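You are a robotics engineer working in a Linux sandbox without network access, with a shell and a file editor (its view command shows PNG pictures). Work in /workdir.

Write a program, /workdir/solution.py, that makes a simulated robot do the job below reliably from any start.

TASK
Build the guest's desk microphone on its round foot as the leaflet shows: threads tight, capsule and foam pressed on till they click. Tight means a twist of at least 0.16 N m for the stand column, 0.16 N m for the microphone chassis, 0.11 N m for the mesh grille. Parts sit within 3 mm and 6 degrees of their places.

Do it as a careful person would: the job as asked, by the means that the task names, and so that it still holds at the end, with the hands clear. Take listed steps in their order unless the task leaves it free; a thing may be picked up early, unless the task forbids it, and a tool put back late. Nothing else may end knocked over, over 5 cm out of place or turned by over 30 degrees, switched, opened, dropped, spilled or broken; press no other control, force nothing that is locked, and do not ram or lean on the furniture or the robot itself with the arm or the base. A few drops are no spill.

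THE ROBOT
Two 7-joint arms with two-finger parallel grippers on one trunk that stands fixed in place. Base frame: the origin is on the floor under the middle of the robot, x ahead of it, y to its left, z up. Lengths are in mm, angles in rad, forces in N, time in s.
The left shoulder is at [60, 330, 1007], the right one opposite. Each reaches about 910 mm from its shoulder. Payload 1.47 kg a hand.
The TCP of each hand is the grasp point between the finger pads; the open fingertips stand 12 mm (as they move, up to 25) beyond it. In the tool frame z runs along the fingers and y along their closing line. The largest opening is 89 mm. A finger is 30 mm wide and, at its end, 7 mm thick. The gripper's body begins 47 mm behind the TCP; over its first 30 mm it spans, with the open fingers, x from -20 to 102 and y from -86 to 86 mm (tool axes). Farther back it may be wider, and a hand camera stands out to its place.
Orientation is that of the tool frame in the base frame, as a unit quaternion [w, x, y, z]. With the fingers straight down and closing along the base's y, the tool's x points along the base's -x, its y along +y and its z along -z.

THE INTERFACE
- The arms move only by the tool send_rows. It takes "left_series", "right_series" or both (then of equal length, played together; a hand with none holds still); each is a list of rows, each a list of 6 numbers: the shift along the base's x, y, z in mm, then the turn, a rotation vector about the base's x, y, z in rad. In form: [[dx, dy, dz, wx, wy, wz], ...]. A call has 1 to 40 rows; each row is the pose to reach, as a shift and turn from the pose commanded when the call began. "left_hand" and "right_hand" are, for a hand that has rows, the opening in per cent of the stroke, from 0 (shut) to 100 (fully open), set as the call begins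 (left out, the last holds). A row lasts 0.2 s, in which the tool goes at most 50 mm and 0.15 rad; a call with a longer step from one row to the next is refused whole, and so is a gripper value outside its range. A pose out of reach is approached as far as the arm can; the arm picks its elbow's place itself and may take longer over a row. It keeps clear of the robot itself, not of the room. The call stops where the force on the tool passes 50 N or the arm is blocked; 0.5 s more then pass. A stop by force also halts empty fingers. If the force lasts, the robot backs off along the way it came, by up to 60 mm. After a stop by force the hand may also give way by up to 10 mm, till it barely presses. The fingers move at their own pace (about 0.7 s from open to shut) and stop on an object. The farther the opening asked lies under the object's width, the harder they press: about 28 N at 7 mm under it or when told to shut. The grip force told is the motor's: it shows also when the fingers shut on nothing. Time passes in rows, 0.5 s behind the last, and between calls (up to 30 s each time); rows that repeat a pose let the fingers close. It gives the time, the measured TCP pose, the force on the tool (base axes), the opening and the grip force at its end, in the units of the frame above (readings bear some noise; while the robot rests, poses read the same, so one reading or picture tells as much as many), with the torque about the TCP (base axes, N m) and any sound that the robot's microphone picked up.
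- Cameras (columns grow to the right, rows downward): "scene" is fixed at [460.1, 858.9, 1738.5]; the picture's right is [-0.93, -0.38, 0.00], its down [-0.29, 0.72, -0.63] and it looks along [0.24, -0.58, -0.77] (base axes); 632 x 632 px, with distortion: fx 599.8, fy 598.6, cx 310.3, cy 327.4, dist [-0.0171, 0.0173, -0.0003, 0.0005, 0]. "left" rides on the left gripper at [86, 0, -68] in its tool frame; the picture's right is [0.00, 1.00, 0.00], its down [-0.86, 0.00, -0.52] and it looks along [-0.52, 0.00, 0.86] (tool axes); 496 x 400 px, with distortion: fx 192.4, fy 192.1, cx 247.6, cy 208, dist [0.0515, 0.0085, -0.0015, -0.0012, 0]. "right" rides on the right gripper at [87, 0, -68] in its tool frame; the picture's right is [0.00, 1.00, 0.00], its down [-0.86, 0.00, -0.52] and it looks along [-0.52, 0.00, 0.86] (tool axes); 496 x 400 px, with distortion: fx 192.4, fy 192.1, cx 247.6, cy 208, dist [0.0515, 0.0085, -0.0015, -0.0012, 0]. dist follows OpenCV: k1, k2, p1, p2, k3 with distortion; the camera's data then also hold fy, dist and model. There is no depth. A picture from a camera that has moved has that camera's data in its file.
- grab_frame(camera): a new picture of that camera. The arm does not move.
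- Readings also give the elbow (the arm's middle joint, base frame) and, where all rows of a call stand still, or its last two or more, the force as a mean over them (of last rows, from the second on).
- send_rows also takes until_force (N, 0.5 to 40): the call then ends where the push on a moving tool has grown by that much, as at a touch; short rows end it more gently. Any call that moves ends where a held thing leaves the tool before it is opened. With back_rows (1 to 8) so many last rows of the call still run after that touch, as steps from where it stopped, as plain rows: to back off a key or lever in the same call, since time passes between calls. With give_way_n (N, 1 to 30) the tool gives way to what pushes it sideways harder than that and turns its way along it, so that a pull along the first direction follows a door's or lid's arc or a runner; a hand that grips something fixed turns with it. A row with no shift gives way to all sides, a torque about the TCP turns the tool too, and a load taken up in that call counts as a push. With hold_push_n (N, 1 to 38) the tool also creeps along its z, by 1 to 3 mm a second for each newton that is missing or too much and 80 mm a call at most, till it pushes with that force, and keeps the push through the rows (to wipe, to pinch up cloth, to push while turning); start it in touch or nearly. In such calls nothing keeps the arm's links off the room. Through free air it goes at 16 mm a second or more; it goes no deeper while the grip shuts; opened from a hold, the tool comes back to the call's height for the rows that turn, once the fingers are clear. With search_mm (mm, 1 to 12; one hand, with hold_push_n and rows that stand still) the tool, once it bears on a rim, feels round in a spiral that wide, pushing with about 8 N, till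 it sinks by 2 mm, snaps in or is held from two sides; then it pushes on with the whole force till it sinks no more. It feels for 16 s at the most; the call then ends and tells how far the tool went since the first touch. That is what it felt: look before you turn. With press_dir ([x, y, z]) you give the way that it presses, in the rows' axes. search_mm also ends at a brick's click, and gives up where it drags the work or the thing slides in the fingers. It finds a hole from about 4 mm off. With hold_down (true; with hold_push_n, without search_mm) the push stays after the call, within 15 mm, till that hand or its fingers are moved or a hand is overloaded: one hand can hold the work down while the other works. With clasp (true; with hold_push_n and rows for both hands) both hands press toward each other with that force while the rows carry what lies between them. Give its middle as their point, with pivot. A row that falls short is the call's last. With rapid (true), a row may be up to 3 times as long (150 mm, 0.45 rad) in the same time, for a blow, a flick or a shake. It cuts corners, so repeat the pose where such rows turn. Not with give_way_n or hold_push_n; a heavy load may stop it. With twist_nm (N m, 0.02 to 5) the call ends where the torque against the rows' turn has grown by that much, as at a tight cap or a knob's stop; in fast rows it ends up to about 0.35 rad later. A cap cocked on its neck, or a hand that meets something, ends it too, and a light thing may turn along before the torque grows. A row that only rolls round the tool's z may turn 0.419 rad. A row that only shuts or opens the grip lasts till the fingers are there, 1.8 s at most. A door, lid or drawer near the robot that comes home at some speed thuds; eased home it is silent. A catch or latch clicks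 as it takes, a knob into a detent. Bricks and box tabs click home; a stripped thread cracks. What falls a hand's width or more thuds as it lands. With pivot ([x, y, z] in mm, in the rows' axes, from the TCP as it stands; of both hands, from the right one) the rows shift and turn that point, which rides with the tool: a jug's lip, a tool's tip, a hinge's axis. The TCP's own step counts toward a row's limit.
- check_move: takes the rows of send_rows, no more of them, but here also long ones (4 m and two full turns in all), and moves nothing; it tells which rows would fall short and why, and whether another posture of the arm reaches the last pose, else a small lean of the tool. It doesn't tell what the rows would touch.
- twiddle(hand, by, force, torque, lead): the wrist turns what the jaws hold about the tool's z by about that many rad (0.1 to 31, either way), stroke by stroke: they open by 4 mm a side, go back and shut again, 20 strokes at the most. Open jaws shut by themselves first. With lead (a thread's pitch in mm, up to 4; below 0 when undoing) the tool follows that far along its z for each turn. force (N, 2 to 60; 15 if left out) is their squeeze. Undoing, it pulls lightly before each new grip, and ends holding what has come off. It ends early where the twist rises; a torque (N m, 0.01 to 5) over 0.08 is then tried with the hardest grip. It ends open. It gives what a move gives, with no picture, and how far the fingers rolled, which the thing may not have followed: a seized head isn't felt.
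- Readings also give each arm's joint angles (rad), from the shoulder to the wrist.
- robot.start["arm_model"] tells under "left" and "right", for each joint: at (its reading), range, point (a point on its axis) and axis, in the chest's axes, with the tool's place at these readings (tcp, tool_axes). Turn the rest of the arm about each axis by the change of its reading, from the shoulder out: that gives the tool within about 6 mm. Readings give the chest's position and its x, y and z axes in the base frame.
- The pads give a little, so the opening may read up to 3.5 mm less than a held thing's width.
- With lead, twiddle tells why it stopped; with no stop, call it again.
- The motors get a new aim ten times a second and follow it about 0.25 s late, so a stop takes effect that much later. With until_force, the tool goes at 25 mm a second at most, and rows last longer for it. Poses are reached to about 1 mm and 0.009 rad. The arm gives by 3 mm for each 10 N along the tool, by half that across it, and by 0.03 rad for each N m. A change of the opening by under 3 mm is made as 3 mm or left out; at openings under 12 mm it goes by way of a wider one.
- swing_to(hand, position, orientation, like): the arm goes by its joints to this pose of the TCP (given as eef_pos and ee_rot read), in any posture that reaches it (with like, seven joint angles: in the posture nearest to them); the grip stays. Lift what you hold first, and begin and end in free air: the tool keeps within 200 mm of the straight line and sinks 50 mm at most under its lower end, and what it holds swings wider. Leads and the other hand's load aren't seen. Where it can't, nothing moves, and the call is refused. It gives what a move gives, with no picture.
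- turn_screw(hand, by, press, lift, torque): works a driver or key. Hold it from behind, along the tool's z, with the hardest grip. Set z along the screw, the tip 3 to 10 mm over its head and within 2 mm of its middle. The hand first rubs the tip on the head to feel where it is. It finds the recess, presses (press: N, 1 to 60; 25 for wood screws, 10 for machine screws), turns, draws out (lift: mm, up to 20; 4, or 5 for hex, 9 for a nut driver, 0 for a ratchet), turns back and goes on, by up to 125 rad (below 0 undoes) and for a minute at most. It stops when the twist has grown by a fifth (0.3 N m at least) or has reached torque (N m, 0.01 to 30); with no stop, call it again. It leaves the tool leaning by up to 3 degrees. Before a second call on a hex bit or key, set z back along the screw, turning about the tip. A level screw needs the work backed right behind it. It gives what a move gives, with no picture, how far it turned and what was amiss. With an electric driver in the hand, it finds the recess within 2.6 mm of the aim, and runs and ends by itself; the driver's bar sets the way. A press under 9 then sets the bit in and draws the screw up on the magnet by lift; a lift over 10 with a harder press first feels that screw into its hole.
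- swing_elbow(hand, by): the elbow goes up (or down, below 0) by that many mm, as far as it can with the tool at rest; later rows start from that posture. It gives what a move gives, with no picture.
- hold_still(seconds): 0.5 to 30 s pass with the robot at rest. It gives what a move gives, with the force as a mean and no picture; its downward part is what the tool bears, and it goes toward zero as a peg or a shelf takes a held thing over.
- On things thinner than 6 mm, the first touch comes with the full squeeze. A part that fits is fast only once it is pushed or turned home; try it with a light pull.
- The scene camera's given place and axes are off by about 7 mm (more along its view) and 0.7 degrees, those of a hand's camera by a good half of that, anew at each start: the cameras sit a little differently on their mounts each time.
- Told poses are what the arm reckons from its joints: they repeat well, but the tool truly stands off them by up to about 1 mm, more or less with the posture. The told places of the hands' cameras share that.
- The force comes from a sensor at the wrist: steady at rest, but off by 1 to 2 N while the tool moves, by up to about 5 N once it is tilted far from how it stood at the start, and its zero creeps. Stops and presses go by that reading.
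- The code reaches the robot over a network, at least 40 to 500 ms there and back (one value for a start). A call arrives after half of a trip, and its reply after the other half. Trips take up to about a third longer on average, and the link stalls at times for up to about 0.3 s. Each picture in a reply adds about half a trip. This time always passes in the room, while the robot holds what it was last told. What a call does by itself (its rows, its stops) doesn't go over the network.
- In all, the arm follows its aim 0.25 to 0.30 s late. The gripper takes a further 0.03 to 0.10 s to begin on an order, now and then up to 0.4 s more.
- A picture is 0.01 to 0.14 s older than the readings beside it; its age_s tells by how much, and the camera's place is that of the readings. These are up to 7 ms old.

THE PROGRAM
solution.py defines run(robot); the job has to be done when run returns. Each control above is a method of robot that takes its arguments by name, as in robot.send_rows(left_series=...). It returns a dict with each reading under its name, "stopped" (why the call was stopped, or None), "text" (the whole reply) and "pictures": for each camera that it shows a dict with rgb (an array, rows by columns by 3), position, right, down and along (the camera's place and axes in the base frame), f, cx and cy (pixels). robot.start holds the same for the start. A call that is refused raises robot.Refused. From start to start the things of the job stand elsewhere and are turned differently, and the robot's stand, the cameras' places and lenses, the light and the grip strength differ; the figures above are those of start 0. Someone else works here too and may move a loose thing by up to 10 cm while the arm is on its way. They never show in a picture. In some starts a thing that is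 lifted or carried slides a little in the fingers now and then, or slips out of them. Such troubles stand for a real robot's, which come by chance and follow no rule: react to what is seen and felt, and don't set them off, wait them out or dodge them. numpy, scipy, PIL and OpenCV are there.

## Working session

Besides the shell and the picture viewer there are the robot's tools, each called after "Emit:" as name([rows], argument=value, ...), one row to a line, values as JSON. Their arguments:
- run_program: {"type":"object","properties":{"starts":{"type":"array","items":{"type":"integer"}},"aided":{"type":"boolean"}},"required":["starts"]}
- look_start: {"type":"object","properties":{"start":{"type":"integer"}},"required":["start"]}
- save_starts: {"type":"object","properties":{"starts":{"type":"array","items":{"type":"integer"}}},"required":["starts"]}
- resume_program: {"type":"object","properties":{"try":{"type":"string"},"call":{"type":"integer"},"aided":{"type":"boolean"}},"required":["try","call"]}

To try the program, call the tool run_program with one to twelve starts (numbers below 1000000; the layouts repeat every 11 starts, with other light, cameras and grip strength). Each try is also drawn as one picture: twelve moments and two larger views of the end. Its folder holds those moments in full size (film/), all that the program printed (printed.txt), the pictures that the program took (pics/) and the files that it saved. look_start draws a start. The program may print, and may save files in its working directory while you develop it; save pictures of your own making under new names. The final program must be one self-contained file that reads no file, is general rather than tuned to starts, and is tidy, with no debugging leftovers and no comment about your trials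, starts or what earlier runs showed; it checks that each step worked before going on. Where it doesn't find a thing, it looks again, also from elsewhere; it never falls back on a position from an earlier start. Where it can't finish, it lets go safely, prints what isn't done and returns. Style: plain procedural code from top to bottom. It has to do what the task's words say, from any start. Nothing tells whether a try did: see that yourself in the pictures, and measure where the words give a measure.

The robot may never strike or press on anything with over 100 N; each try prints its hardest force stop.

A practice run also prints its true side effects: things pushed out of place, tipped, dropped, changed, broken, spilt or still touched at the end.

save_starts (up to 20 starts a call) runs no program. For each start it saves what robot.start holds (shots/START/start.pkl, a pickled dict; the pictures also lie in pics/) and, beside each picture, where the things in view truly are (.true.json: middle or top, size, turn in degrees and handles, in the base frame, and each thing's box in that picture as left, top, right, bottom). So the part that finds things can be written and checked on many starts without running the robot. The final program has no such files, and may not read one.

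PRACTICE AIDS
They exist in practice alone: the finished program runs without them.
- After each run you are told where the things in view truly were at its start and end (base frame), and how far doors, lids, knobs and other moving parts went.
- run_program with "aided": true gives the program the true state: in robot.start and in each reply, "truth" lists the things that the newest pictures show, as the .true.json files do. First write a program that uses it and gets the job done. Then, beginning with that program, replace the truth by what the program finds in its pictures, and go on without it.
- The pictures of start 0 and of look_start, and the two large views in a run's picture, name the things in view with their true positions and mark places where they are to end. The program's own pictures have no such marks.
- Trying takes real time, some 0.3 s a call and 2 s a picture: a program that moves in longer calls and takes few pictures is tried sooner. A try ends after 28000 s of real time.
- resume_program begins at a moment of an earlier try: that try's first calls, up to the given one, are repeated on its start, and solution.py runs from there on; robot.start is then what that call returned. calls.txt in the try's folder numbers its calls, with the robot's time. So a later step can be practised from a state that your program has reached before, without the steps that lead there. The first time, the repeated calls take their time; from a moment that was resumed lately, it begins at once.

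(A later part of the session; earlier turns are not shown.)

```bash
cd /workdir && sed -n 900,1466p solution.py
```

```text
    """Whether the part is still in the fingers. Of a lightly held one only a picture tells."""
    name, hand = state['held']['name'], state['held']['hand']
    if name not in LIGHTLY_HELD:
        return closed_on(hand, state['held']['size']) and squeeze(hand) > 2
    slides = np.outer(np.arange(-5, 20), axes(hand)[:, 2])
    return not doubted or coverage([picture(hand)], name, held_place(hand), (), slides).max() > .4


def take_hold(hand, name, place):
    """Shuts the fingers on the standing part at this place."""
    size = PART[name]['held']
    grip(hand, size if name in LIGHTLY_HELD else 0)
    if not closed_on(hand, size):
        raise Trouble('the fingers did not close on it')
    spin = wrap(heading(place) - pose(hand)[3]) if name in PERIOD else 0
    if name != 'mount':
        spin -= wrap(spin, np.pi / 2)
    turn, origin = tool_axes(0, pose(hand)[4]).T @ turned(spin * UP), (place[1] - tcp(hand)) @ axes(hand) * [1, 0, 1]
    state['held'] = dict(name=name, hand=hand, size=size, source=pose(hand), place=(turn, origin), bias=None)
    state['loose'][name] = None
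    if name not in FLAT:
        turn, seen = see_held(hand, picture(hand), (turn, origin))
        state['held'].update(place=(turn, np.r_[seen[:2], origin[2]]), bias=(seen - origin) * UP)


def see_held(hand, view, expected):
    """The place of the held part in the tool's axes, as the picture shows it."""
    name, place, others = state['held']['name'], (axes(hand) @ expected[0], tcp(hand) + axes(hand) @ expected[1]), things()
    across = name not in ('board', 'foam')
    slides = level_grid(4 * across, 14, .5)[:, [0, 2, 1]]
    shifts, spins = slides @ axes(hand).T, (0, -.05, .05, -.1, .1) if name in ('cube', 'mount', 'chassis') else [0]
    places = [shifted(place, turn=spin * UP) for spin in spins]
    scores = np.array([agreement([view], SHAPE[name], p, others, shifts) + .3 * coverage([view], name, p, others, shifts)
                       - np.abs(slides) @ [.02, 0, .004] - .2 * abs(spin) for p, spin in zip(places, spins)])
    which, where = np.unravel_index(scores.argmax(), scores.shape)
    freedom = np.abs(expected[0].T) @ [.3 * across, .2 * (name == 'mount'), 3]
    turn, origin = refine([view], SHAPE[name], (places[which][0], place[1] + shifts[where]),
                          [*freedom, 0, 0, .03 * any(spins)], others, (2, 1.5, 1.5))
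    if np.linalg.norm(origin - place[1]) > 12 or fit_score([view], name, (turn, origin), others) < SEEN / 2:
        raise Trouble('it does not sit well in the fingers')
    return axes(hand).T @ turn, (origin - tcp(hand)) @ axes(hand)


def look_at_held(hand, view):
    """Follows a part that has slid or turned in the fingers, against how it looked when it was gripped."""
    (turn, origin), bias = state['held']['place'], state['held']['bias']
    if bias is not None:
        turn, seen = see_held(hand, view, (turn, origin + bias))
        state['held']['place'] = turn, seen - bias


def descend(hand, hold):
    if move(hand, hold, step=5, until_force=6) and tcp(hand)[2] > hold[2] + 3:
        raise Trouble('the fingers met something on the way down')
    settle(hand, hold[:3])


def free_spot(hand):
    """The spot on the hand's tray that is farthest from all parts."""
    turn, origin = state['trays'][hand]
    taken = np.array([place[1] for place in state['loose'].values() if place])
    return max(level_grid(100, 50, 10) @ turn.T + origin, key=lambda spot: np.linalg.norm(taken - spot, axis=1).min())


def pick_up_fallen_board(hand, hold):
    """Takes the board by its edges and swings the hand level, so that the contacts point down; tells whether it did.

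    The fingers close gently, or they would ride over it. If it lies badly, it is only shifted or turned round."""
    (turn, origin), room = state['loose']['board'], (free_spot(hand) - hold[:3]) * [1, 1, 0]
    move(hand, moved(hold, 25 * UP), 42)
    move(hand, hold, step=1.5, until_force=3)
    nudge(hand, -1.5 * UP)
    for opening in 33, 29.5:
        grip(hand, opening)
    if squeeze(hand) < 2:
        nudge(hand, 30 * room / np.linalg.norm(room), 3, until_force=12)
        nudge(hand, 30 * UP)
        return False
    place = np.round(axes(hand).T @ turn), ((origin - tcp(hand)) @ axes(hand) * [1, 0, 1]).clip(None, [50, 0, 23])
    state['loose']['board'] = None
    state['held'] = dict(name='board', hand=hand, size=31, source=pose(hand), place=place, bias=None)
    move(hand, moved(hold, 30 * UP), step=10)
    if place[0][0, 2] < 0:
        travel(hand, np.r_[tcp(hand) + room, hold[3] - 2.5 * np.sign(hold[3] - outward(hand, hold)), 0])
        nudge(hand, -45 * UP, 2, until_force=3)
        state['loose']['board'] = held_place(hand)
        let_go(hand, 'board')
        nudge(hand, 30 * UP)
        return False
    for pitch in 0, np.pi / 2:
        travel(hand, np.r_[hold[:2] + room[:2], 950, wrap(heading(seat('board')) + np.pi / 2, np.pi), pitch])
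    return True


def pick_up(hand, name):
    for _ in range(4):
        hold = approach(hand, name)
        if not lies(state['loose'][name]):
            move(hand, np.r_[hold[:2], tcp(hand)[2] - 8, hold[3:]])
            descend(hand, hold)
            take_hold(hand, name, state['loose'][name])
            move(hand, moved(pose(hand), 48 * UP), step=10)
            if name in LIGHTLY_HELD:
                look_at_held(hand, picture(hand))
            return
        if pick_up_fallen_board(hand, hold):
            return
    raise Trouble('it cannot be taken as it lies')


# Fitting

# For each thread: the twist that counts as tight, the twist that it is turned to, and the push on it meanwhile.
# The push holds the foot still, and squeezes the ring so that the column stays tight under the later parts.
THREAD = dict(column=(.16, .25, 8), chassis=(.16, .33, 3), grille=(.11, .24, 3))
THREAD_TURN = 6 * np.pi
CLICKING = 'capsule', 'foam'
# Tightening the chassis carries it, and the mount under it, this far beyond whole turns.
LEAD = dict(mount=.055, chassis=.35)


def look_at_work(views, *occluders):
    """Finds the foot anew, with what is fixed on it."""
    rigid = [name for name in state['built'] if name in ('ring', 'column', 'chassis', 'capsule', 'grille')]
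    solids = SHAPE['foot'] + [dict(solid, at=solid['at'] + (PART[name]['seat'] - DESK) * UP)
                              for name in rigid for solid in SHAPE[name] if 'radii' in solid]
    others, covers = things('foot', *rigid) + list(occluders), things('foot') + list(occluders)
    for shifts in level_grid(5, 5, 1), level_grid(110, 110, 2.5):
        shift = shifts[agreement(views, solids, state['foot'], others, shifts).argmax()]
        places = [shifted((state['foot'][0], state['foot'][1] + shift), turn=spin * UP) for spin in np.r_[0, -.8:.81:.05]]
        place = places[np.argmax([fit_score(views, 'socket', p, covers) + .2 * (p is places[0]) for p in places])]
        place = refine(views, solids, place, [2, 2, 0, 0, 0, .01], others)
        if agreement(views, solids, place, others)[0] > .3:
            state['foot'] = place
            return
    raise Trouble('the foot is not to be seen')


def placing_pose(hand, level):
    """The pose that holds the part over its seat, rightly turned, with its underside at this level."""
    name, (turn, origin), yaw = state['held']['name'], state['held']['place'], pose(hand)[3]
    target, pitch = seat(name), np.arctan2(turn[0, 2], -turn[2, 2])
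    ahead = outward(hand, target[1])
    if name in PERIOD:
        yaw += wrap(heading(target) + LEAD.get(name, 0) - heading(held_place(hand)), PERIOD[name])
    else:
        yaw = ahead + np.clip(yaw - ahead, -1, 1 if abs(pitch) > .05 else 2.4)
    top, yaws = np.r_[target[1][:2], carrying_level(name)], yaw + PERIOD.get(name, .2) * np.arange(-20, 21)
    goals = [np.r_[top - tool_axes(a, pitch) @ origin, a, pitch] for a in yaws if abs(a - ahead) < 2.6]
    return moved(min(goals, key=lambda goal: abs(goal[3] - yaw) - 10 * reachable(hand, goal, 647)), (level - top[2]) * UP)


def carrying_level(name):
    """The level at which a part's underside passes over the work."""
    return max(PART[name]['mouth'], 884 * (name == 'chassis')) + 16


def bring_over(hand, name):
    """Carries the part over its seat and lines it up by what the camera shows of both. A level hand sees too little."""
    level = carrying_level(name)
    travel(hand, placing_pose(hand, level))
    for _ in range(3 if pose(hand)[4] < 1 else 0):
        view = picture(hand)
        look_at_held(hand, view)
        look_at_work([view], (SHAPE[name], held_place(hand)))
        goal = placing_pose(hand, level)
        near = np.linalg.norm(goal[:2] - tcp(hand)[:2]) < 4
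        move(hand, goal, step=20)
        if near:
            break


def lower(hand, name):
    """Lowers the part until it rests, and tells whether it went in.

    Where it meets a rim it feels round for the way in, and the board turns the way that the rails twist it."""
    part, spot = PART[name], seat(name)[1]
    probes = [(0, 0, 0)] * 2 + [(r * np.cos(a), r * np.sin(a), 0) for r, count in ((1.1, 6), (2.3, 10))
                                for a in pose(hand)[3] + np.arange(count) * 2 * np.pi / count]
    move(hand, placing_pose(hand, part['mouth'] + 4), step=5, until_force=4)
    free = twist(hand)
    for probe in probes:
        settle(hand, spot + probe, state['held']['place'][1], .5)
        for level, step in (part['touch'] + 6, 4), (part['touch'] - 5 * (name != 'board'), 1.5):
            depth = held_place(hand)[1][2] - level
            if depth > 0 and nudge(hand, -depth * UP, step, until_force=4):
                break
        if held_place(hand)[1][2] > part['entered'] and name not in FLAT and not any(probe):
            look_at_held(hand, picture(hand))
        if held_place(hand)[1][2] <= part['entered']:
            return True
        askew = name == 'board' and abs(twist(hand) - free) > .045
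        roll(hand, .03 * askew * np.sign(twist(hand) - free), -5)
    return False


def let_go(hand, name):
    state['held'] = None
    grip(hand, PART[name]['clear'])


def regrip(hand, name, back):
    """Takes a new, upright grip on a part that sits on its thread, with the wrist turned back.

    Gives the twist and the push that the free hand read meanwhile."""
    state['held'] = None
    grip(hand, PART[name]['held'] + 14)
    if abs(pose(hand)[4]) > .03:
        move(hand, np.r_[seat(name)[1][:2], PART[name]['touch'] + PART[name]['grip'], pose(hand)[3], 0])
    roll(hand, back)
    settle(hand, seat(name)[1])
    free = np.mean([send(hand, [np.zeros(6)])[hand + '_torque'][2] for _ in range(1 if back else 4)]), push(hand)
    grip(hand, 0)
    if abs(width(hand) - PART[name]['held']) > 4:
        raise Trouble('the fingers lost it on the thread')
    return free


def wrist_room(hand, name, needed):
    """Makes room for the wrist to turn on, and gives it. The chassis can be gripped anew only after half a turn."""
    ahead = outward(hand, seat(name)[1])
    if pose(hand)[3] - needed < ahead - 2.6:
        regrip(hand, name, np.pi if name == 'chassis' else ahead + 2.4 - pose(hand)[3])
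    return pose(hand)[3] - ahead + 2.6


def run_down(hand, name, step):
    """Turns the part down its thread in long strokes, till shortly before it tightens."""
    if abs(pose(hand)[4]) > .03:
        regrip(hand, name, 0)
    left, lead = THREAD_TURN - .25, (PART[name]['touch'] - PART[name]['seat']) / THREAD_TURN
    while left > .05:
        stroke = min(left, wrist_room(hand, name, min(left, 1)))
        if roll(hand, -stroke, lead * stroke, step, twist_nm=.2):
            break
        left -= stroke


def tighten(hand, name):
    """Turns the part on in small steps, until the wrist feels a twist well over the one that counts as tight."""
    tight, wanted, bearing = THREAD[name]
    wrist_room(hand, name, 1.6 if name == 'column' else 1)
    free_twist, free_push = regrip(hand, name, 0)
    for _ in range(5):
        if abs(push(hand) - free_push - bearing) > 1.5:
            nudge(hand, (push(hand) - free_push - bearing) / 2.5 * UP)
    felt = [0.] * 12
    for _ in range(120):
        wrist_room(hand, name, .1)
        roll(hand, -.08 if max(felt[-2:]) < .05 else -.025)
        felt.append(twist(hand) - free_twist)
        if np.mean(felt[-3:]) > wanted or np.mean(felt[-12:]) > tight + .04:
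            print('The %s is tight at %.2f N m.' % (name, np.mean(felt[-3:])))
            return
    raise Trouble('the thread does not tighten')


def press(hand):
    """Presses straight down, a little harder each time, until it clicks."""
    free = push(hand)
    for _ in range(15):
        if not state['clicked'] and push(hand) - free < 32:
            nudge(hand, -2 * UP, 1)
    nudge(hand, max(0, push(hand) - free) / 1.5 * UP)


def over_work(name):
    """The height of the TCP at which the empty fingers clear the work, with this part on it."""
    return max(PART[n]['seat'] + PART[n]['height'] for n in state['built'] + [name]) + 36


def press_home(hand, name):
    """Presses with the fingertips on a part that has not clicked yet, or has come out of its click."""
    top = seat(name)[1] + PART[name]['height'] * UP
    yaw = outward(hand, top)
    pitch = least_pitch(hand, top + 38 * UP, yaw)
    for _ in range(2):
        if not state['clicked']:
            travel(hand, np.r_[top + 14 * UP - tool_axes(yaw, pitch) @ [-12 * (pitch > 0), 0, 24], yaw, pitch], 12)
            nudge(hand, -28 * UP, 2, until_force=3)
            press(hand)
            nudge(hand, 16 * UP)
    if not state['clicked']:
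        raise Trouble('the %s did not click' % name)


def look_at_seat(hand, name):
    """Where the part is seen on the work, or None. The board is looked at face on, the chassis across and along its rails."""
    views, others, ahead = [], things(name), outward(hand, seat(name)[1])
    for side in dict(board=QUARTERS[[1]], chassis=QUARTERS[[1, 0]]).get(name, ()):
        travel(hand, [*seat(name)[1][:2], tcp(hand)[2] + 5, ahead + wrap(heading(seat(name)) + side - ahead, np.pi), 0])
        views.append(picture(hand))
    views = views or [picture(hand)]
    look_at_work(views, (SHAPE[name], seat(name)))
    spins = np.arange(-.75, .76, .05) if name in ('cube', 'mount') else np.arange(-1.55, 1.56, .1) if name == 'chassis' else [0]
    places = [shifted(seat(name), turn=spin * UP) for spin in spins]
    place = best_place(views, name, places, np.outer(np.arange(-1, 40), UP), others)
    place = refine(views, SHAPE[name], place, [.5, .5, 2, 0, 0, .05 * any(spins)], others)
    return place if fit_score(views, name, place, others) > SEEN else None


def sits(name, place):
    """Whether a part is seen in its seat. Its height was felt more exactly than a picture shows it."""
    spin = wrap(heading(place) - heading(seat(name)) - LEAD.get(name, 0)) if name in ('cube', 'mount') else 0
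    return place[1][2] < PART[name]['seat'] + 9 and abs(spin) < .055


def take_again(hand, name, place):
    """Grips a part that lies on the work."""
    ahead = outward(hand, place[1])
    yaw = ahead + wrap(heading(place) + np.pi / 2 * (name == 'chassis') - ahead, PERIOD.get(name, .01))
    hold = np.r_[place[1] + PART[name]['grip'] * UP, yaw, 0]
    move(hand, np.r_[hold[:2], tcp(hand)[2], hold[3:]], PART[name]['clear'])
    descend(hand, hold)
    take_hold(hand, name, place)


def fit_part(hand, name, place):
    """Fits a part from where it stands, or from the place on the work where it lies already, and checks it."""
    state['clicked'] = bool(place) and state['clicked']
    if not place:
        pick_up(hand, name)
        bring_over(hand, name)
    elif name in THREAD or not sits(name, place):
        take_again(hand, name, place)
    on_thread = place and name in THREAD and place[1][2] < PART[name]['entered']
    if state['held'] and not on_thread and not lower(hand, name):
        raise Trouble('it does not go into its place')
    if name in THREAD:
        state['held'] = None
        run_down(hand, name, .1 if place else .39)
        tighten(hand, name)
    elif name == 'capsule' and state['held']:
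        press(hand)
    let_go(hand, name)
    nudge(hand, max(0, over_work(name) - tcp(hand)[2]) * UP)
    if name in CLICKING:
        press_home(hand, name)
    place = look_at_seat(hand, name)
    if not place or not sits(name, place):
        raise Trouble('it is not seen in its seat')
    if name == 'chassis':
        state['spin']['chassis'] = state['spin']['board'] = wrap(heading(place) - heading(state['foot']), np.pi)


# The pop screen

def push_foot_back():
    """Slides the microphone back to where the foot stood, with two fingertips on its rim."""
    if state['drawn'] < 15:
        return
    turn, spot = state['foot']
    hand = 'right' if spot[1] > -10 else 'left'
    behind = np.r_[spot + [-112, 0, 27.5], -np.pi * SIDE[hand], -.35]
    travel(hand, moved(behind, [-30, 0, 40]), 60)
    move(hand, behind, step=10)
    nudge(hand, [state['drawn'] + 22, 0, 0], 5, until_force=30)
    state.update(foot=(turn, spot + [tcp(hand)[0] - behind[0] - 22, 0, 0]), drawn=0)
    nudge(hand, [-40, 0, 10])
    withdraw(hand)


def look_at_socket(hand, yaw):
    travel(hand, np.r_[seat('screen')[1] + turned(yaw * UP) @ [-125, 0, 80], yaw, .7], 60)
    return picture(hand)


def pinch_pose(place, pitch):
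    """The pose that pinches the top of the screen's disc, so that it hangs straight."""
    yaw = wrap(heading(place) + np.pi / 2, np.pi)
    pitch -= place[0][:, 2] @ tool_axes(yaw)[:, 0]
    return np.r_[place[1] + 190 * place[0][:, 2] - 31 * tool_axes(yaw, pitch)[:, 2], yaw, pitch]


def pick_up_screen(hand, pitch):
    for _ in range(3):
        expected, views = state['loose']['screen'], []
        for x, y, z, yaw, tilt in (-100, 110, 230, -.6, .65), (-100, 15, 255, 0, .55):
            travel(hand, np.r_[expected[1] + [x, y, z], yaw, tilt], 60)
            views.append(picture(hand))
        score, place = find_part(views, 'screen', level_grid(120, 120, 3) + expected[1])
        if score < 2 * SEEN:
            raise Trouble('it is no longer where it was seen')
        state['loose']['screen'] = place
        if np.linalg.norm(place[1] - expected[1]) < 15:
            break
    hold = moved(pinch_pose(place, pitch), 133 * (UP - place[0][:, 2]))
    move(hand, moved(hold, -50 * tool_axes(*hold[3:])[:, 2]), 40)
    descend(hand, hold)
    free = load(hand)
    take_hold(hand, 'screen', place)
    nudge(hand, 55 * UP, 5)
    if load(hand) - free > 2.3:
        raise Trouble('the tray comes up with it')


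def look_at_plug(hand, other):
    """The holding hand cannot see the plug, so the other one looks at it and at the socket from two sides."""
    place = state['loose']['screen'] = held_place(hand)
    views = [look_at_socket(other, yaw) for yaw in sorted((.7, 1.5), key=lambda a: abs(a - pose(other)[3]))]
    state['loose']['screen'] = None
    look_at_work(views, (SHAPE['screen'], place))
    disc = place[1] + 200 * place[0][:, 2]
    shifts = np.vstack([level_grid(20, 20, 1) + z * UP for z in range(-9, 10)])
    plug = place[1] + shifts[agreement(views, SHAPE['screen'][:2], place, things(), shifts).argmax()]
    swing = turned(np.cross(place[0][:, 2], disc - plug) / 200)
    turn, origin = refine(views, SHAPE['screen'], (swing @ place[0], plug), [2, 2, 2, .01, .01, .02], things())
    state['held']['place'] = axes(hand).T @ turn, (origin - tcp(hand)) @ axes(hand)


def plug_in(hand, other):
    """Carries the screen round the near side of the microphone and sets its plug into the socket."""
    goal, turn = placing_pose(hand, PART['screen']['mouth'] + 17), state['foot'][0]
    move(hand, [moved(goal, turn @ shift) for shift in ((-115, -88, 0), (-20, -88, 0), (12, -60, 0), (2, 0, 0))], step=15)
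    for attempt in range(6):
        look_at_plug(hand, other)
        near = np.linalg.norm((held_place(hand)[1] - seat('screen')[1])[:2]) < 4
        move(hand, placing_pose(hand, PART['screen']['mouth'] + 10), step=5)
        if near or attempt > 1:
            if lower(hand, 'screen'):
                return
            nudge(hand, 8 * UP)
    raise Trouble('its plug does not go into the socket')


def look_at_screen(hand, other):
    """How the screen is seen to lean in its socket, or None. One camera looks along its disc, the other at its face."""
    travel(hand, np.r_[seat('screen')[1] + [-100, 0, 240], 0, .5], PART['screen']['clear'])
    travel(other, np.r_[seat('screen')[1] + [-10, -150, 205], 1.5, .9], 60)
    views, solids, lean = [picture(hand), picture(other)], SHAPE['screen'][1:], np.zeros(3)
    for view, axis in zip(views, np.eye(3)[[1, 0]]):
        others = things('foot') + [(solids, seat('screen'))]
        turn, spot = refine([view], SHAPE['foot'], state['foot'], [3, 3, 0, 0, 0, 0], others)
        state['foot'] = shifted(state['foot'], (spot - state['foot'][1]) @ turn * (1 - axis))
        lean = max(lean + np.outer(np.linspace(-.06, .06, 61), axis),
                   key=lambda tilt: agreement([view], solids, shifted(seat('screen'), turn=tilt), things())[0])
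    place, heights = shifted(seat('screen'), turn=lean), np.outer(np.arange(-3, 25), UP)
    scores = agreement(views, solids, place, things(), heights)
    return place if scores.max() > .2 and heights[scores.argmax(), 2] < 9 else None


def set_upright(hand, place, pitch):
    """Pinches the leaning screen and stands it straight."""
    hold, upright = pinch_pose(place, pitch), pinch_pose(seat('screen'), pitch)
    move(hand, moved(hold, -55 * tool_axes(*hold[3:])[:, 2]), 21)
    descend(hand, hold)
    grip(hand, 0)
    move(hand, [moved(upright, 3 * UP), moved(upright, -UP)], step=2)


def fit_screen(hand, other, place):
    """Fits the screen on the microphone at its own place, and sees that it stands upright in the play of its socket."""
    push_foot_back()
    pitch = least_pitch(hand, seat('screen')[1] + [-12, 0, 255], 0, (.45, .55, .65, .75))
    if not place:
        look_at_work([look_at_socket(other, 1.5)])
        pick_up_screen(hand, pitch)
        plug_in(hand, other)
    for allowed in .016, .016, .018, .018, .02, .022:
        if place:
            set_upright(hand, place, pitch)
        state['held'] = None
        send(hand, np.zeros((6, 6)), 12.5)
        let_go(hand, 'screen')
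        nudge(hand, -60 * axes(hand)[:, 2])
        place = look_at_screen(hand, other)
        if not place:
            raise Trouble('it is not seen in its socket')
        if np.linalg.norm(place[0][:2, 2]) < allowed:
            return
    raise Trouble('it leans in its socket')


# The whole job

def free_hand(hand):
    """Sets down what the hand still holds where it was taken, and lifts the empty fingers clear."""
    if state['held'] and state['held']['hand'] == hand:
        name, source = state['held']['name'], state['held']['source']
        if np.linalg.norm(tcp(hand)[:2] - source[:2]) > 10:
            nudge(hand, max(0, carrying_level(name) - held_place(hand)[1][2]) * UP, 5, until_force=12)
            travel(hand, moved(source, 48 * UP))
        move(hand, moved(source, -5 * UP), step=4, until_force=4)
        let_go(hand, name)
    elif squeeze(hand) > 1:
        grip(hand, width(hand) + 12)
    nudge(hand, np.clip(1030 - tcp(hand)[2], 1, 60) * UP)


def find_again(hand, name, attempt):
    """Looks for a part anew, from other spots at each attempt. Gives its place if it is on the work, else None."""
    spot = seat(name)[1]
    if attempt > 1 or np.linalg.norm((tcp(hand) - spot)[:2]) < (120 if name == 'screen' else 60):
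        if name == 'screen':
            place = look_at_screen(hand, 'right')
        else:
            yaw = outward(hand, spot) + attempt % 3 - 1
            travel(hand, [*spot[:2], min(over_work(name) + 25, 1035), yaw, 0], PART[name]['clear'])
            place = look_at_seat(hand, name)
        if place:
            return place
    withdraw(hand)
    unfold(hand)
    map_parts(hand, overview(hand, (attempt - 1) % 3))
    if not state['loose'][name]:
        raise Trouble('it is not to be seen standing anywhere')
    return None


def fit(name):
    """Fits one part, beginning anew after each trouble."""
    hand = PART[name]['hand']
    for attempt in range(8):
        try:
            if attempt:
                free_hand(hand)
            place = find_again(hand, name, attempt) if attempt or not state['loose'][name] else None
            if name == 'screen':
                fit_screen(hand, 'right', place)
            else:
                fit_part(hand, name, place)
            state['built'].append(name)
            return
        except Trouble as trouble:
            print('The %s: %s.' % (name, trouble))
    raise Trouble('the %s could not be fitted' % name)


def build():
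    for hand in SIDE:
        unfold(hand)
    views = {'left': survey('left')}
    withdraw('left')
    views['right'] = survey('right')
    draw_foot_near('right')
    calibrate('right')
    withdraw('right')
    calibrate('left')
    for hand in SIDE:
        map_parts(hand, views[hand])
    working = 'left'
    for name, part in PART.items():
        if part['hand'] != working:
            withdraw(working)
            working = part['hand']
        fit(name)
    withdraw(working)
    press_home('right', 'foam')


def run(robot):
    state.update(robot=robot, reply=robot.start, foot=None, drawn=0., trays={}, far=2000., loose={}, held=None, built=[],
                 spin={}, clicked=False, mount={hand: np.zeros(6) for hand in SIDE}, white={hand: np.ones(3) for hand in SIDE})
    try:
        build()
        print('The microphone is built.')
    except (Trouble, robot.Refused) as trouble:
        missing = [name for name in PART if name not in state['built']]
        print('Stopped: %s. Not fitted: %s.' % (trouble, ', '.join(missing) or 'nothing'))
    for hand in SIDE:
        try:
            free_hand(hand)
            withdraw(hand)
            if hand == 'right':
                push_foot_back()
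        except (Trouble, robot.Refused) as trouble:
            print('The %s hand could not clear up: %s.' % (hand, trouble))
```

```bash
cd /workdir && cat mk.sh && cat src/d.py && ls runs/044_start107 && cat runs/044_start107/printed.txt && cat w/sm.sh && cat w/hh.py
```

```text
cd /workdir; if [ "$1" = d ]; then cat src/m.py src/v.py src/f.py src/s.py src/d.py > solution.py; else cat src/m.py src/v.py src/f.py src/s.py > solution.py; fi; python3 -c "import solution"; rm -rf __pycache__; wc -l solution.py


# ---- debug wrapper (not part of the final program)
import pickle, time, copy, traceback, sys
np.set_printoptions(precision=1, suppress=True, linewidth=250)
SH, TR, LOG, SNAP, NC, LAST = [], {}, [], {}, [0], [0]
HELP = False
def _log(*a): LOG.append('%4d %5.0f ' % (NC[0], state['reply']['time_s']) + ' '.join(str(round(x, 2)) if isinstance(x, float) else str(x) for x in a))
def _truth(r):
    for t in r.get('truth') or []:
        n = t['name'].split()[-1]; TR['foam' if n == 'windscreen' else n] = t
def _st(): return copy.deepcopy({k: v for k, v in state.items() if k not in ('robot', 'reply')})
def _t(n):
    if n not in TR or 'foot' not in TR: return ''
    t, f = TR[n], TR['foot']
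    return '<%s %d %d z%d y%d t%d>' % (n, t['centre'][0] - f['centre'][0] * (n != 'foot'), t['centre'][1] - f['centre'][1] * (n != 'foot'), t['foot_top_z'][0], t['yaw'], t['tilt'])
def _err(n, pl):
    if pl is None or n not in TR: return np.full(4, np.nan)
    t = TR[n]; c = pl[1] + pl[0][:, 2] * (PART[n]['height'] / 2 if n in PART else 22)
    return np.r_[c - t['centre'], np.degrees(wrap(heading(pl) - np.radians(t['yaw']), PERIOD.get(n, 2 * np.pi))) if n in PERIOD or n == 'foot' else 0]
class Proxy:
    def __init__(self, robot): self.r, self.start, self.Refused = robot, robot.start, robot.Refused; _truth(robot.start)
    def __getattr__(self, k):
        def call(**kw):
            r = getattr(self.r, k)(**kw); NC[0] += 1; _truth(r)
            if k != 'grab_frame':
                h = kw.get('hand') or ('left' if 'left_series' in kw else 'right')
                ex = [l[:40] if 'changed by as much' in l else l[:200] for l in r['text'].split('\n') if not l.startswith(('time_s', 'left_', 'right_', 'chest', 'left joints', 'right joints'))]
                names = [f.name for f in traceback.extract_stack()[:-1] if f.name not in ('w', 'send', 'run', 'build', '<module>', '_run_code', '_run_module_as_main')][-3:]
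                n = state['held']['name'] if state['held'] else state.get('doing')
                _log('   .', '/'.join(names), h[0], len(kw.get(h + '_series', [])), np.array(r[h + '_eef_pos']), 'F', np.array(r[h + '_ft_force']), r[h + '_torque'][2], 'w', r[h + '_grip_width'], 'q', np.array(r[h + '_joint angles'][4:]), _t(n), _t('mount') + _t('column') if n == 'chassis' and 'tighten' in names and len(kw[h + '_series']) == 1 else '', ex or '')
            return r
        return call
def _wrap(name, after=None, before=None):
    f = globals()[name]
    def w(*a, **k):
        if before: before(*a)
        r = f(*a, **k)
        o = after(r, *a) if after else None
        return r if o is None else o
    globals()[name] = w
def _pic(v, h):
    p = {k: x for k, x in v.items() if k not in ('smooth', 'slope', 'fingers')}; p['rgb'] = cv2.imencode('.png', p['rgb'])[1]
    names = [f.name for f in traceback.extract_stack()[:-1] if f.name not in ('w', '_pic')]
    SH.append(dict(p, tag=names[-1], call=NC[0], truth=dict(TR), state=_st())); v['n'] = len(SH) - 1; LAST[0] = v
def _fp(r, views, n, spots, *a):
    e = _err(n, r[1]); bad = not np.linalg.norm(e[:3]) < (12 if len(views) > 2 else 3) or abs(e[3]) > 6 or r[0] < SEEN
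    _log('find', n, [v['n'] for v in views], float(r[0]), e, 'BAD' if bad and n in TR else '')
    if bad and HELP and n in TR and TR[n]['tilt'] < 5: return 1., standing(*TR[n]['centre'][:2], np.radians(TR[n]['yaw']), TR[n]['foot_top_z'][0])
def _begin(n):
    state['doing'] = n; SNAP[NC[0]] = _st(); _log('=====', n)
_wrap('picture', _pic); _wrap('find_part', _fp)
_wrap('find_foot', lambda r, v, *a: _log('foot', [x['n'] for x in v], _err('foot', r)))
_wrap('calibrate', lambda r, h: _log('cal', h, state['mount'][h][:3], _err('foot', state['foot']), _t('foot')))
_wrap('look_at_work', lambda r, v, *a: _log('work', [x['n'] for x in v], state['foot'][1], _err('foot', state['foot'])))
_wrap('take_hold', lambda r, h, n, p: _log('hold', n, width(h), pose(h)[3:], state['held']['place'][1], _err(n, held_place(h))))
_wrap('look_at_held', lambda r, h, v: _log('held', v['n'], state['held']['place'][1], _err(state['held']['name'], held_place(h))))
_wrap('look_at_plug', lambda r, h, o: _log('plug', state['held']['place'][1], held_place(h)[1] - seat('screen')[1], held_place(h)[0][:2, 2] * 57.3, _err('screen', held_place(h))))
_wrap('lower', lambda r, h, n: _log('lowered', held_place(h)[1] - seat(n)[1], _t(n), state['clicked']))
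_wrap('look_at_seat', lambda r, h, n: _log('seated', len(SH) - 1, r and np.array([r[1][2] - PART[n]['seat'], 57.3 * wrap(heading(r) - heading(seat(n))), 100 * fit_score(LAST, n, r, things(n))]), _t(n), state['clicked']))
_wrap('look_at_screen', lambda r, h, o: _log('lean', len(SH) - 1, r and r[0][:2, 2] * 114, _t('screen')))
_wrap('tighten', lambda r, h, n: _log('tight', n, _t(n), _t('foot'), _t('column'), _t('mount')))
_wrap('fit', None, _begin)
_print = print
def print(s): _log('SAY' if 'tight at' in s or 'is built' in s else 'TROUBLE', s, _t(state.get('doing')) if 'tight' not in s else '')
_run = run
def run(robot):
    try: _run(Proxy(robot))
    except Exception: LOG.append(traceback.format_exc()); _print('crash')
    finally:
        _log('end', *[_t(n) for n in ['foot', *PART]], 'cpu', round(time.process_time()))
        pickle.dump(SH, open('shots.pkl', 'wb')); pickle.dump(SNAP, open('snap.pkl', 'wb')); open('log.txt', 'w').write('\n'.join(LOG) + '\n')
calls.txt
film
film.png
pics
printed.txt
solution.py
The column is tight at 0.29 N m.
The chassis is tight at 0.33 N m.
The grille is tight at 0.21 N m.
The microphone is built.
for d in /workdir/runs/$1*; do echo "--- $(basename $d)"; grep -E "BAD|TROUBLE|Traceback|Error|NOTE" $d/log.txt | cut -c1-150 | awk '{k=$3 $4 ($3=="find"?"":$5 $7 $8); if (c[k]++<2) print}'; grep -E "^ *[0-9]+ +[0-9]+ end" $d/log.txt | sed 's/ t0>/>/g; s/ 0 0 / /g; s/[<>]//g; s/\(ring\|sleeve\|capsule\|grille\|foam\)\([^y]*\) y-\?[0-9]*/\1\2/g'; done
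import re,sys,glob,numpy as np,collections
np.set_printoptions(precision=1,suppress=True,linewidth=200)
D=collections.defaultdict(list); P=collections.defaultdict(list); T=collections.defaultdict(list)
for pre in sys.argv[1:]:
  for d in sorted(glob.glob(f'/workdir/runs/{pre}*/log.txt')):
    part=None; last=None; n=0
    for l in open(d):
        m=re.search(r'===== (\w+)',l)
        if m: part=m[1]; n=0
        m=re.search(r' (held \d+|plug) .*\[([^\]]*)\]$',l.strip())
        if m: last=np.array(m[2].split(),float)
        if 'lower/nudge' in l and re.search(r'nudge [lr] 1 ',l): n+=1
        if ' lowered ' in l:
            P[part].append(n); n=0
            if last is not None: D[part].append(last); last=None
        m=re.search(r'The (\w+) is tight at ([\d.]+) N',l)
        if m: T[m[1]].append(m[2])
for k in P:
    a=np.array(D[k]) if D[k] else np.zeros((1,4))
    print('%-8s'%k,'maxerr',np.abs(a).max(0),'probes',P[k],*T.get(k,[]))
```

```bash
cd /workdir && wc -l runs/044_start107/calls.txt && sed -n 95,175p runs/044_start107/calls.txt | cut -c1-230; ls runs/044_start107/pics | grep png | tr '\n' ' '
```

```text
487 runs/044_start107/calls.txt
95 234.6 s send_rows
96 235.6 s send_rows
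97 236.8 s send_rows
98 240.2 s send_rows
99 241.4 s send_rows
100 244.8 s send_rows
101 245.8 s send_rows
102 247.0 s send_rows
103 248.8 s send_rows
104 250.0 s send_rows
105 250.9 s send_rows
106 251.9 s send_rows
107 252.9 s send_rows
108 254.0 s send_rows
109 255.0 s send_rows
110 256.2 s send_rows
111 257.3 s send_rows
112 258.3 s send_rows
113 259.3 s send_rows
114 260.3 s send_rows
115 261.3 s send_rows
116 262.3 s send_rows
117 263.2 s send_rows
118 264.2 s send_rows
119 265.4 s send_rows
120 266.4 s send_rows
121 267.4 s send_rows
122 268.4 s send_rows
123 269.4 s send_rows
124 270.5 s send_rows
125 271.5 s send_rows
126 272.5 s send_rows
127 273.5 s send_rows
128 274.5 s send_rows
129 275.5 s send_rows
130 276.5 s send_rows
131 277.5 s send_rows
132 278.5 s send_rows
133 280.1 s send_rows
134 282.0 s send_rows
135 282.2 s grab_frame
136 287.4 s send_rows
137 287.6 s grab_frame
138 291.3 s send_rows
139 291.6 s grab_frame
140 294.1 s send_rows
141 295.9 s send_rows
142 297.8 s send_rows
143 298.0 s grab_frame
144 300.1 s send_rows
145 305.8 s send_rows
146 306.1 s grab_frame
147 307.7 s send_rows
148 309.1 s send_rows
149 310.1 s send_rows
150 314.9 s send_rows
151 317.3 s send_rows
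152 318.7 s send_rows
153 320.5 s send_rows
154 320.8 s grab_frame
155 326.6 s send_rows
156 326.8 s grab_frame
157 330.5 s send_rows
158 330.8 s grab_frame
159 333.6 s send_rows
160 336.2 s send_rows
161 337.6 s send_rows
162 337.9 s grab_frame
163 341.4 s send_rows
164 341.7 s grab_frame
165 349.2 s send_rows
166 349.4 s grab_frame
167 351.7 s send_rows
168 353.1 s send_rows
169 354.9 s send_rows
170 357.3 s send_rows
171 358.7 s send_rows
172 360.1 s send_rows
173 360.4 s grab_frame
174 365.5 s send_rows
175 368.4 s send_rows
000_left.png 000_right.png 000_scene.png 007_left.png 010_left.png 012_left.png 015_left.png 019_right.png 021_right.png 024_right.png 026_right.png 029_right.png 038_right.png 040_right.png 043_right.png 045_right.png 048_right.png 052_left.png 055_left.png 057_left.png 060_left.png 062_left.png 065_left.png 067_left.png 072_left.png 075_left.png 083_left.png 086_left.png 088_left.png 092_left.png 096_left.png 159_left.png 162_left.png 164_left.png 168_left.png 172_left.png 180_left.png 183_left.png 185_left.png 189_left.png 191_left.png 194_left.png 201_left.png 205_right.png 207_right.png 211_right.png 214_right.png 220_right.png 224_right.png 311_right.png 313_right.png 315_right.png 317_right.png 324_right.png 332_right.png 334_right.png 336_right.png 340_right.png 344_right.png 349_right.png 358_right.png 361_right.png 363_right.png 367_right.png 370_right.png 388_right.png 390_right.png 392_right.png 397_right.png 400_right.png 458_right.png 460_right.png 462_right.png 466_right.png 468_right.png 470_right.png 475_right.png 488_right.png 496_right.png 499_left.png 501_left.png 510_right.png 512_right.png 526_left.png 527_right.png 
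```

```bash
cd /workdir && sh mk.sh d
```

```text
1538 solution.py
```

Emit:
run_program(starts=[107], aided=true)

```text
start 107: the program ran to its end; ended at 875 s after 463 calls; force stops 0; side effects: none; picture: runs/045_start107/film.png
truly, at the start (base frame, mm): damper ring middle [570.0, 240.0, 759.0], turned -95.0 degrees; logo cube middle [589.0, 449.0, 772.0], turned -95.0 degrees; shock mount middle [680.0, 400.0, 775.0], turned -95.0 degrees; preamp board middle [576.0, -337.0, 781.0], turned -85.0 degrees; body sleeve middle [565.0, -238.0, 786.0], turned -85.0 degrees; pop screen middle [684.0, 222.0, 868.0], turned -95.0 degrees; stand column middle [579.0, 344.0, 795.0], turned -95.0 degrees; microphone chassis middle [556.0, -138.0, 798.0], turned -85.0 degrees; microphone capsule middle [656.0, -129.0, 769.0], turned -85.0 degrees; mesh grille middle [665.0, -229.0, 779.0], turned -85.0 degrees; foam windscreen middle [674.0, -328.0, 781.0], turned -85.0 degrees; stand parts tray middle [635.0, 344.0, 762.0], turned -95.0 degrees; round stand foot middle [670.0, 50.0, 772.0], turned -90.0 degrees; guest boom swivel middle [804.0, 221.0, 847.0], turned to -0.0 degrees (shut 0.0, open 40.0); microphone parts tray middle [615.0, -233.0, 758.0], turned -85.0 degrees
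truly, at the end (base frame, mm): logo cube middle [665.0, 52.0, 798.0], turned -91.0 degrees; shock mount middle [665.0, 53.0, 863.0], turned -89.0 degrees; body sleeve middle [666.0, 53.0, 902.0], turned -84.0 degrees; pop screen middle [665.0, -7.0, 884.0], turned -91.0 degrees; stand column middle [665.0, 52.0, 821.0], turned -139.0 degrees; microphone chassis middle [665.0, 52.0, 894.0], turned -85.0 degrees; foam windscreen middle [665.0, 52.0, 967.0], turned -83.0 degrees; stand parts tray middle [635.0, 344.0, 762.0], turned -95.0 degrees; microphone parts tray middle [616.0, -233.0, 758.0], turned -84.0 degrees; guest fader middle [640.0, -585.0, 788.0], slid to 60.0 (shut 0.0, open 60.0); guest mute button middle [672.0, -585.0, 783.0], slid to -0.0 (shut 0.0, open 2.0); guest boom swivel middle [804.0, 221.0, 847.0], turned to -0.0 degrees (shut 0.0, open 40.0); host fader middle [640.0, -635.0, 788.0], slid to 60.0 (shut 0.0, open 60.0); guest gain knob middle [713.0, -585.0, 789.0], turned to 135.0 degrees (shut 0.0, open 270.0); round stand foot middle [665.0, 52.0, 772.0], turned -91.0 degrees; music fader middle [580.0, -685.0, 788.0], slid to 0.0 (shut 0.0, open 60.0)
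truly, parts that move: guest boom swivel turns from 0 (shut) to 40 (open) degrees: -0 at the start, -0 to -0 on the way, -0 at the end; dial turns from 0 (shut) to 355 (open) degrees: 0 at the start, 0 to 0 on the way, 0 at the end; guest fader slides from 0 (shut) to 60 (open) mm: 60 at the start, 60 to 60 on the way, 60 at the end; guest mute button slides from 0 (shut) to 2 (open) mm: -0 at the start, -0 to -0 on the way, -0 at the end; host fader slides from 0 (shut) to 60 (open) mm: 60 at the start, 60 to 60 on the way, 60 at the end; host boom swivel turns from 0 (shut) to 40 (open) degrees: -0 at the start, -0 to -0 on the way, -0 at the end; guest gain knob turns from 0 (shut) to 270 (open) degrees: 135 at the start, 135 to 135 on the way, 135 at the end; music fader slides from 0 (shut) to 60 (open) mm: 0 at the start, 0 to 0 on the way, 0 at the end
```

```bash
cd /workdir && cp final_v10.py solution.py && awk '/===== mount/,/===== board/' runs/045_start107/log.txt | cut -c1-210 | awk 'NR<=32 || /tight |seated|lowered/ || NR%6==0'
```

```text
 161   342 ===== mount
 162   342    . approach/travel/move l 19 [641.1 403.9 858.3] F [ 0.5  0.2 -0.8] 0.0 w 14.5 q [-0.4  1.   1.6] <mount 101 354 z754 y-95 t0>  
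 163   348 find mount [35] 0.51 [-0.2  0.9 -0.4 -0.4] 
 164   348    . approach/travel/move l 2 [679.8 402.  833.1] F [0.3 0.1 0.1] -0.01 w 14.5 q [-0.5  1.1  1.6] <mount 101 354 z754 y-95 t0>  
 165   351 find mount [35, 36] 0.51 [-0.2  1.1 -0.2 -0.6] 
 166   351    . fit_part/pick_up/move l 1 [680.1 400.4 825. ] F [ 0.1  0.1 -0.4] 0.01 w 14.5 q [-0.5  1.   1.6] <mount 101 354 z754 y-95 t0>  
 167   355    . pick_up/descend/move l 5 [679.4 401.2 801.6] F [ 0.2  0.2 -0.3] 0.0 w 14.5 q [-0.5  1.   1.6] <mount 101 354 z754 y-95 t0>  
 168   357    . pick_up/take_hold/grip l 1 [679.5 401.2 801.5] F [ 0.   0.1 -0.8] 0.0 w 35.9 q [-0.5  1.   1.6] <mount 100 355 z754 y-95 t1>  
 169   358 hold mount 35.9 [1.5 0. ] [ 0.1 -0.1 47.7] [ 0.6  0.4 -1.2 -0.6]
 170   358    . fit_part/pick_up/move l 5 [678.7 400.8 850.4] F [ 0.5  0.6 -0.8] 0.0 w 35.9 q [-0.4  1.1  1.6] <mount 100 355 z802 y-95 t1>  
 171   361 held 38 [ 0.5 -0.  47.6] [-0.4  0.3 -0.2 -0.8]
 172   361    . bring_over/travel/move l 27 [578.9  46.7 925.6] F [-0.4  0.1 -1. ] 0.01 w 35.9 q [-0.5  1.2  2.4] <mount 0 1 z877 y-87 t1>  
 173   369 held 39 [ 0.3  0.2 48. ] [-0.8  0.2 -0.4 -1.1]
 173   369 work [39] [578.8  46.9 750. ] [-0.2  0.9 -0.  -0.1]
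 174   369    . fit_part/bring_over/move l 1 [579.2  46.7 925.9] F [ 0.   0.2 -1.2] 0.01 w 35.9 q [-0.5  1.2  2.4] <mount 1 1 z878 y-87 t1>  
 175   372    . fit_part/lower/move l 3 [578.4  46.  913.1] F [ 0.   0.2 -1.2] 0.02 w 35.9 q [-0.5  1.2  2.4] <mount -1 0 z865 y-87 t1>  
 176   373    . lower/settle/nudge l 1 [578.5  46.2 913.5] F [-0.1  0.2 -1.1] 0.02 w 35.9 q [-0.5  1.2  2.4] <mount -1 0 z865 y-87 t1>  
 177   374    . fit_part/lower/nudge l 5 [578.8  46.8 896. ] F [ 0.2  0.2 -0.8] 0.0 w 35.9 q [-0.5  1.2  2.4] <mount 0 1 z848 y-87 t1>  
 178   376    . fit_part/lower/nudge l 8 [579.6  46.5 889.2] F [ 0.3  0.4 -0.1] 0.01 w 36.3 q [-0.5  1.1  2.4] <mount 0 1 z841 y-87 t1>  ['stopped in row 8 (left hand): the force ']
 178   379 lowered [ 0.7  0.1 -0.8] <mount 0 1 z841 y-87 t1> False
 179   379    . fit_part/let_go/grip l 1 [579.1  46.3 889.2] F [-0.1  0.1 -0.4] 0.0 w 13.7 q [-0.5  1.1  2.4] <mount 0 1 z842 y-87 t0>  
 180   380    . fit/fit_part/nudge l 3 [578.9  46.6 919.8] F [ 0.2  0.2 -0.4] 0.0 w 13.7 q [-0.5  1.2  2.4] <mount 0 1 z842 y-87 t0>  
 181   381 work [40] [578.8  46.9 750. ] [-0.2  0.9 -0.   0.2]
 181   381 seated 40 [-0.4  3.8 45.4] <mount 0 1 z842 y-87 t0> False
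 182   381    . withdraw/travel/move l 13 [ 430.3  330.1 1000.8] F [-0.1  0.2  0.1] 0.0 w 13.7 q [ 0.3  1.  -0.3] <mount 0 1 z842 y-87 t0>  
 182   387 ===== chassis
 183   387    . approach/travel/move r 9 [ 557.5 -136.4  889.4] F [ 0.  -0.1  0.4] 0.01 w 61.5 q [0.7 1.1 1.1] <chassis -23 -184 z754 y-85 t0>  
 184   390 find chassis [41] 0.29 [ 3.3 -4.2  0.   1.7] BAD
 185   390    . approach/travel/move r 10 [ 557.3 -136.   880.5] F [-0.1  0.   0.4] 0.0 w 61.5 q [ 0.5  1.  -0.1] <chassis -23 -184 z754 y-85 t0>  
 186   395 find chassis [41, 42] 0.34 [ 1.2  0.8 -0.3 -0.3] 
 187   395    . fit_part/pick_up/move r 1 [ 557.5 -136.6  872.5] F [0.1 0.6 0.5] 0.01 w 61.5 q [ 0.5  1.  -0.1] <chassis -23 -184 z754 y-85 t0>  
 188   400    . pick_up/descend/move r 9 [ 557.3 -137.9  829.8] F [ 0.2 -0.1  0.4] 0.0 w 61.5 q [ 0.6  0.9 -0.1] <chassis -23 -184 z754 y-85 t0>  
 192   407    . bring_over/travel/move r 12 [579.3  46.9 975.1] F [ 0.4 -0.3 -0.9] 0.01 w 39.3 q [ 0.5  1.5 -0. ] <chassis 0 0 z899 y-66 t0>  
 197   416    . fit_part/lower/nudge r 8 [579.7  46.8 929.6] F [-2.8 -2.1  0.6] 0.02 w 39.3 q [ 0.5  1.4 -0.1] <chassis 0 0 z854 y-64 t0>  ['stopped in row 5 (right hand): the force']
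 197   418 lowered [-0.6 -1.5  4. ] <chassis 0 0 z854 y-64 t0> False
 202   425    . wrist_room/regrip/grip r 1 [580.2  48.  929.4] F [-0.8  0.5  0.9] 0.0 w 38.9 q [ 0.5  1.3 -0.8] <chassis 0 0 z853 y158 t0>  
 208   436    . fit_part/run_down/roll r 9 [579.   46.2 928.1] F [-3.9 -4.   0.5] 0.03 w 38.9 q [0.9 1.5 2.2] <chassis 0 1 z852 y157 t0>  
 214   448    . wrist_room/regrip/grip r 1 [578.8  46.4 928. ] F [0.  0.1 0. ] 0.01 w 53.1 q [0.9 1.5 2.2] <chassis 0 0 z851 y-24 t0>  
 220   459    . wrist_room/regrip/roll r 9 [579.7  47.7 927.7] F [-0.1  0.1  0.3] 0.01 w 53.1 q [ 0.5  1.3 -0.8] <chassis 0 0 z851 y156 t0>  
 226   470    . run_down/wrist_room/regrip r 1 [580.2  47.4 926.9] F [ 0.  -0.2  0.4] 0.01 w 53.1 q [ 0.5  1.3 -0.8] <chassis 0 0 z850 y-23 t0>  
 232   477    . fit_part/tighten/regrip r 1 [579.3  47.9 926.9] F [-0.2 -0.2  0.1] 0.01 w 53.1 q [ 0.6  1.3 -0.4] <chassis 0 0 z850 y-50 t0> <mount 0 0 z842 y-88 t0><column 0 0 z780 y-141 t0> 
 238   484    . fit_part/tighten/roll r 1 [579.4  48.  926.9] F [-3.7 -0.5  2.1] 0.04 w 39.3 q [ 0.6  1.4 -0.2] <chassis 0 0 z850 y-60 t0> <mount 0 0 z842 y-88 t0><column 0 0 z780 y-141 t0> 
 244   490    . fit_part/tighten/roll r 1 [579.5  48.  926.8] F [-3.9 -0.4  3.1] 0.14 w 39.3 q [0.6 1.4 0. ] <chassis 0 0 z850 y-74 t0> <mount 0 0 z842 y-89 t0><column 0 0 z780 y-141 t0> 
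 250   496    . fit_part/tighten/roll r 1 [579.5  48.  926.8] F [-3.6  1.3  3.1] 0.3 w 38.9 q [0.7 1.4 0.2] <chassis 0 0 z850 y-82 t0> <mount 0 0 z842 y-90 t0><column 0 0 z780 y-141 t0> 
 253   500 SAY The chassis is tight at 0.31 N m. 
 253   500 tight chassis <chassis 0 0 z850 y-85 t0> <foot 579 48 z750 y-92 t0> <column 0 0 z780 y-141 t0> <mount 0 0 z842 y-90 t0>
 254   500    . fit_part/let_go/grip r 1 [579.9  46.9 925.6] F [0.  0.  0.4] 0.01 w 62.4 q [0.7 1.4 0.2] <chassis 0 0 z850 y-86 t0>  
 259   508 seated 46 [ 0.   5.9 51.7] <chassis 0 0 z850 y-86 t0> False
 259   508 ===== board
```

```bash
cd /workdir && python3 - <<'E'
from PIL import Image
n=['185_left','189_left','191_left','194_left','201_left','224_right','311_right','313_right']
ims=[Image.open(f'runs/044_start107/pics/{k}.png').convert('RGB') for k in n]
W=Image.new('RGB',(496*4,800))
for i,m in enumerate(ims): W.paste(m,(496*(i%4),400*(i//4)))
W.save('w/m107.png')
E
cat runs/044_start107/pics/201_left.json
```

```text
{"position": [579.7, 134.3, 988.1], "right": [0.9995, -0.03, 0.0], "down": [-0.0259, -0.8603, 0.5091], "along": [-0.0152, -0.5089, -0.8607], "f": 192.4, "cx": 247.6, "cy": 208.0, "fy": 192.1, "dist": [0.0515, 0.0085, -0.0015, -0.0012, 0], "model": "radial", "age_s": 0.029}
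```

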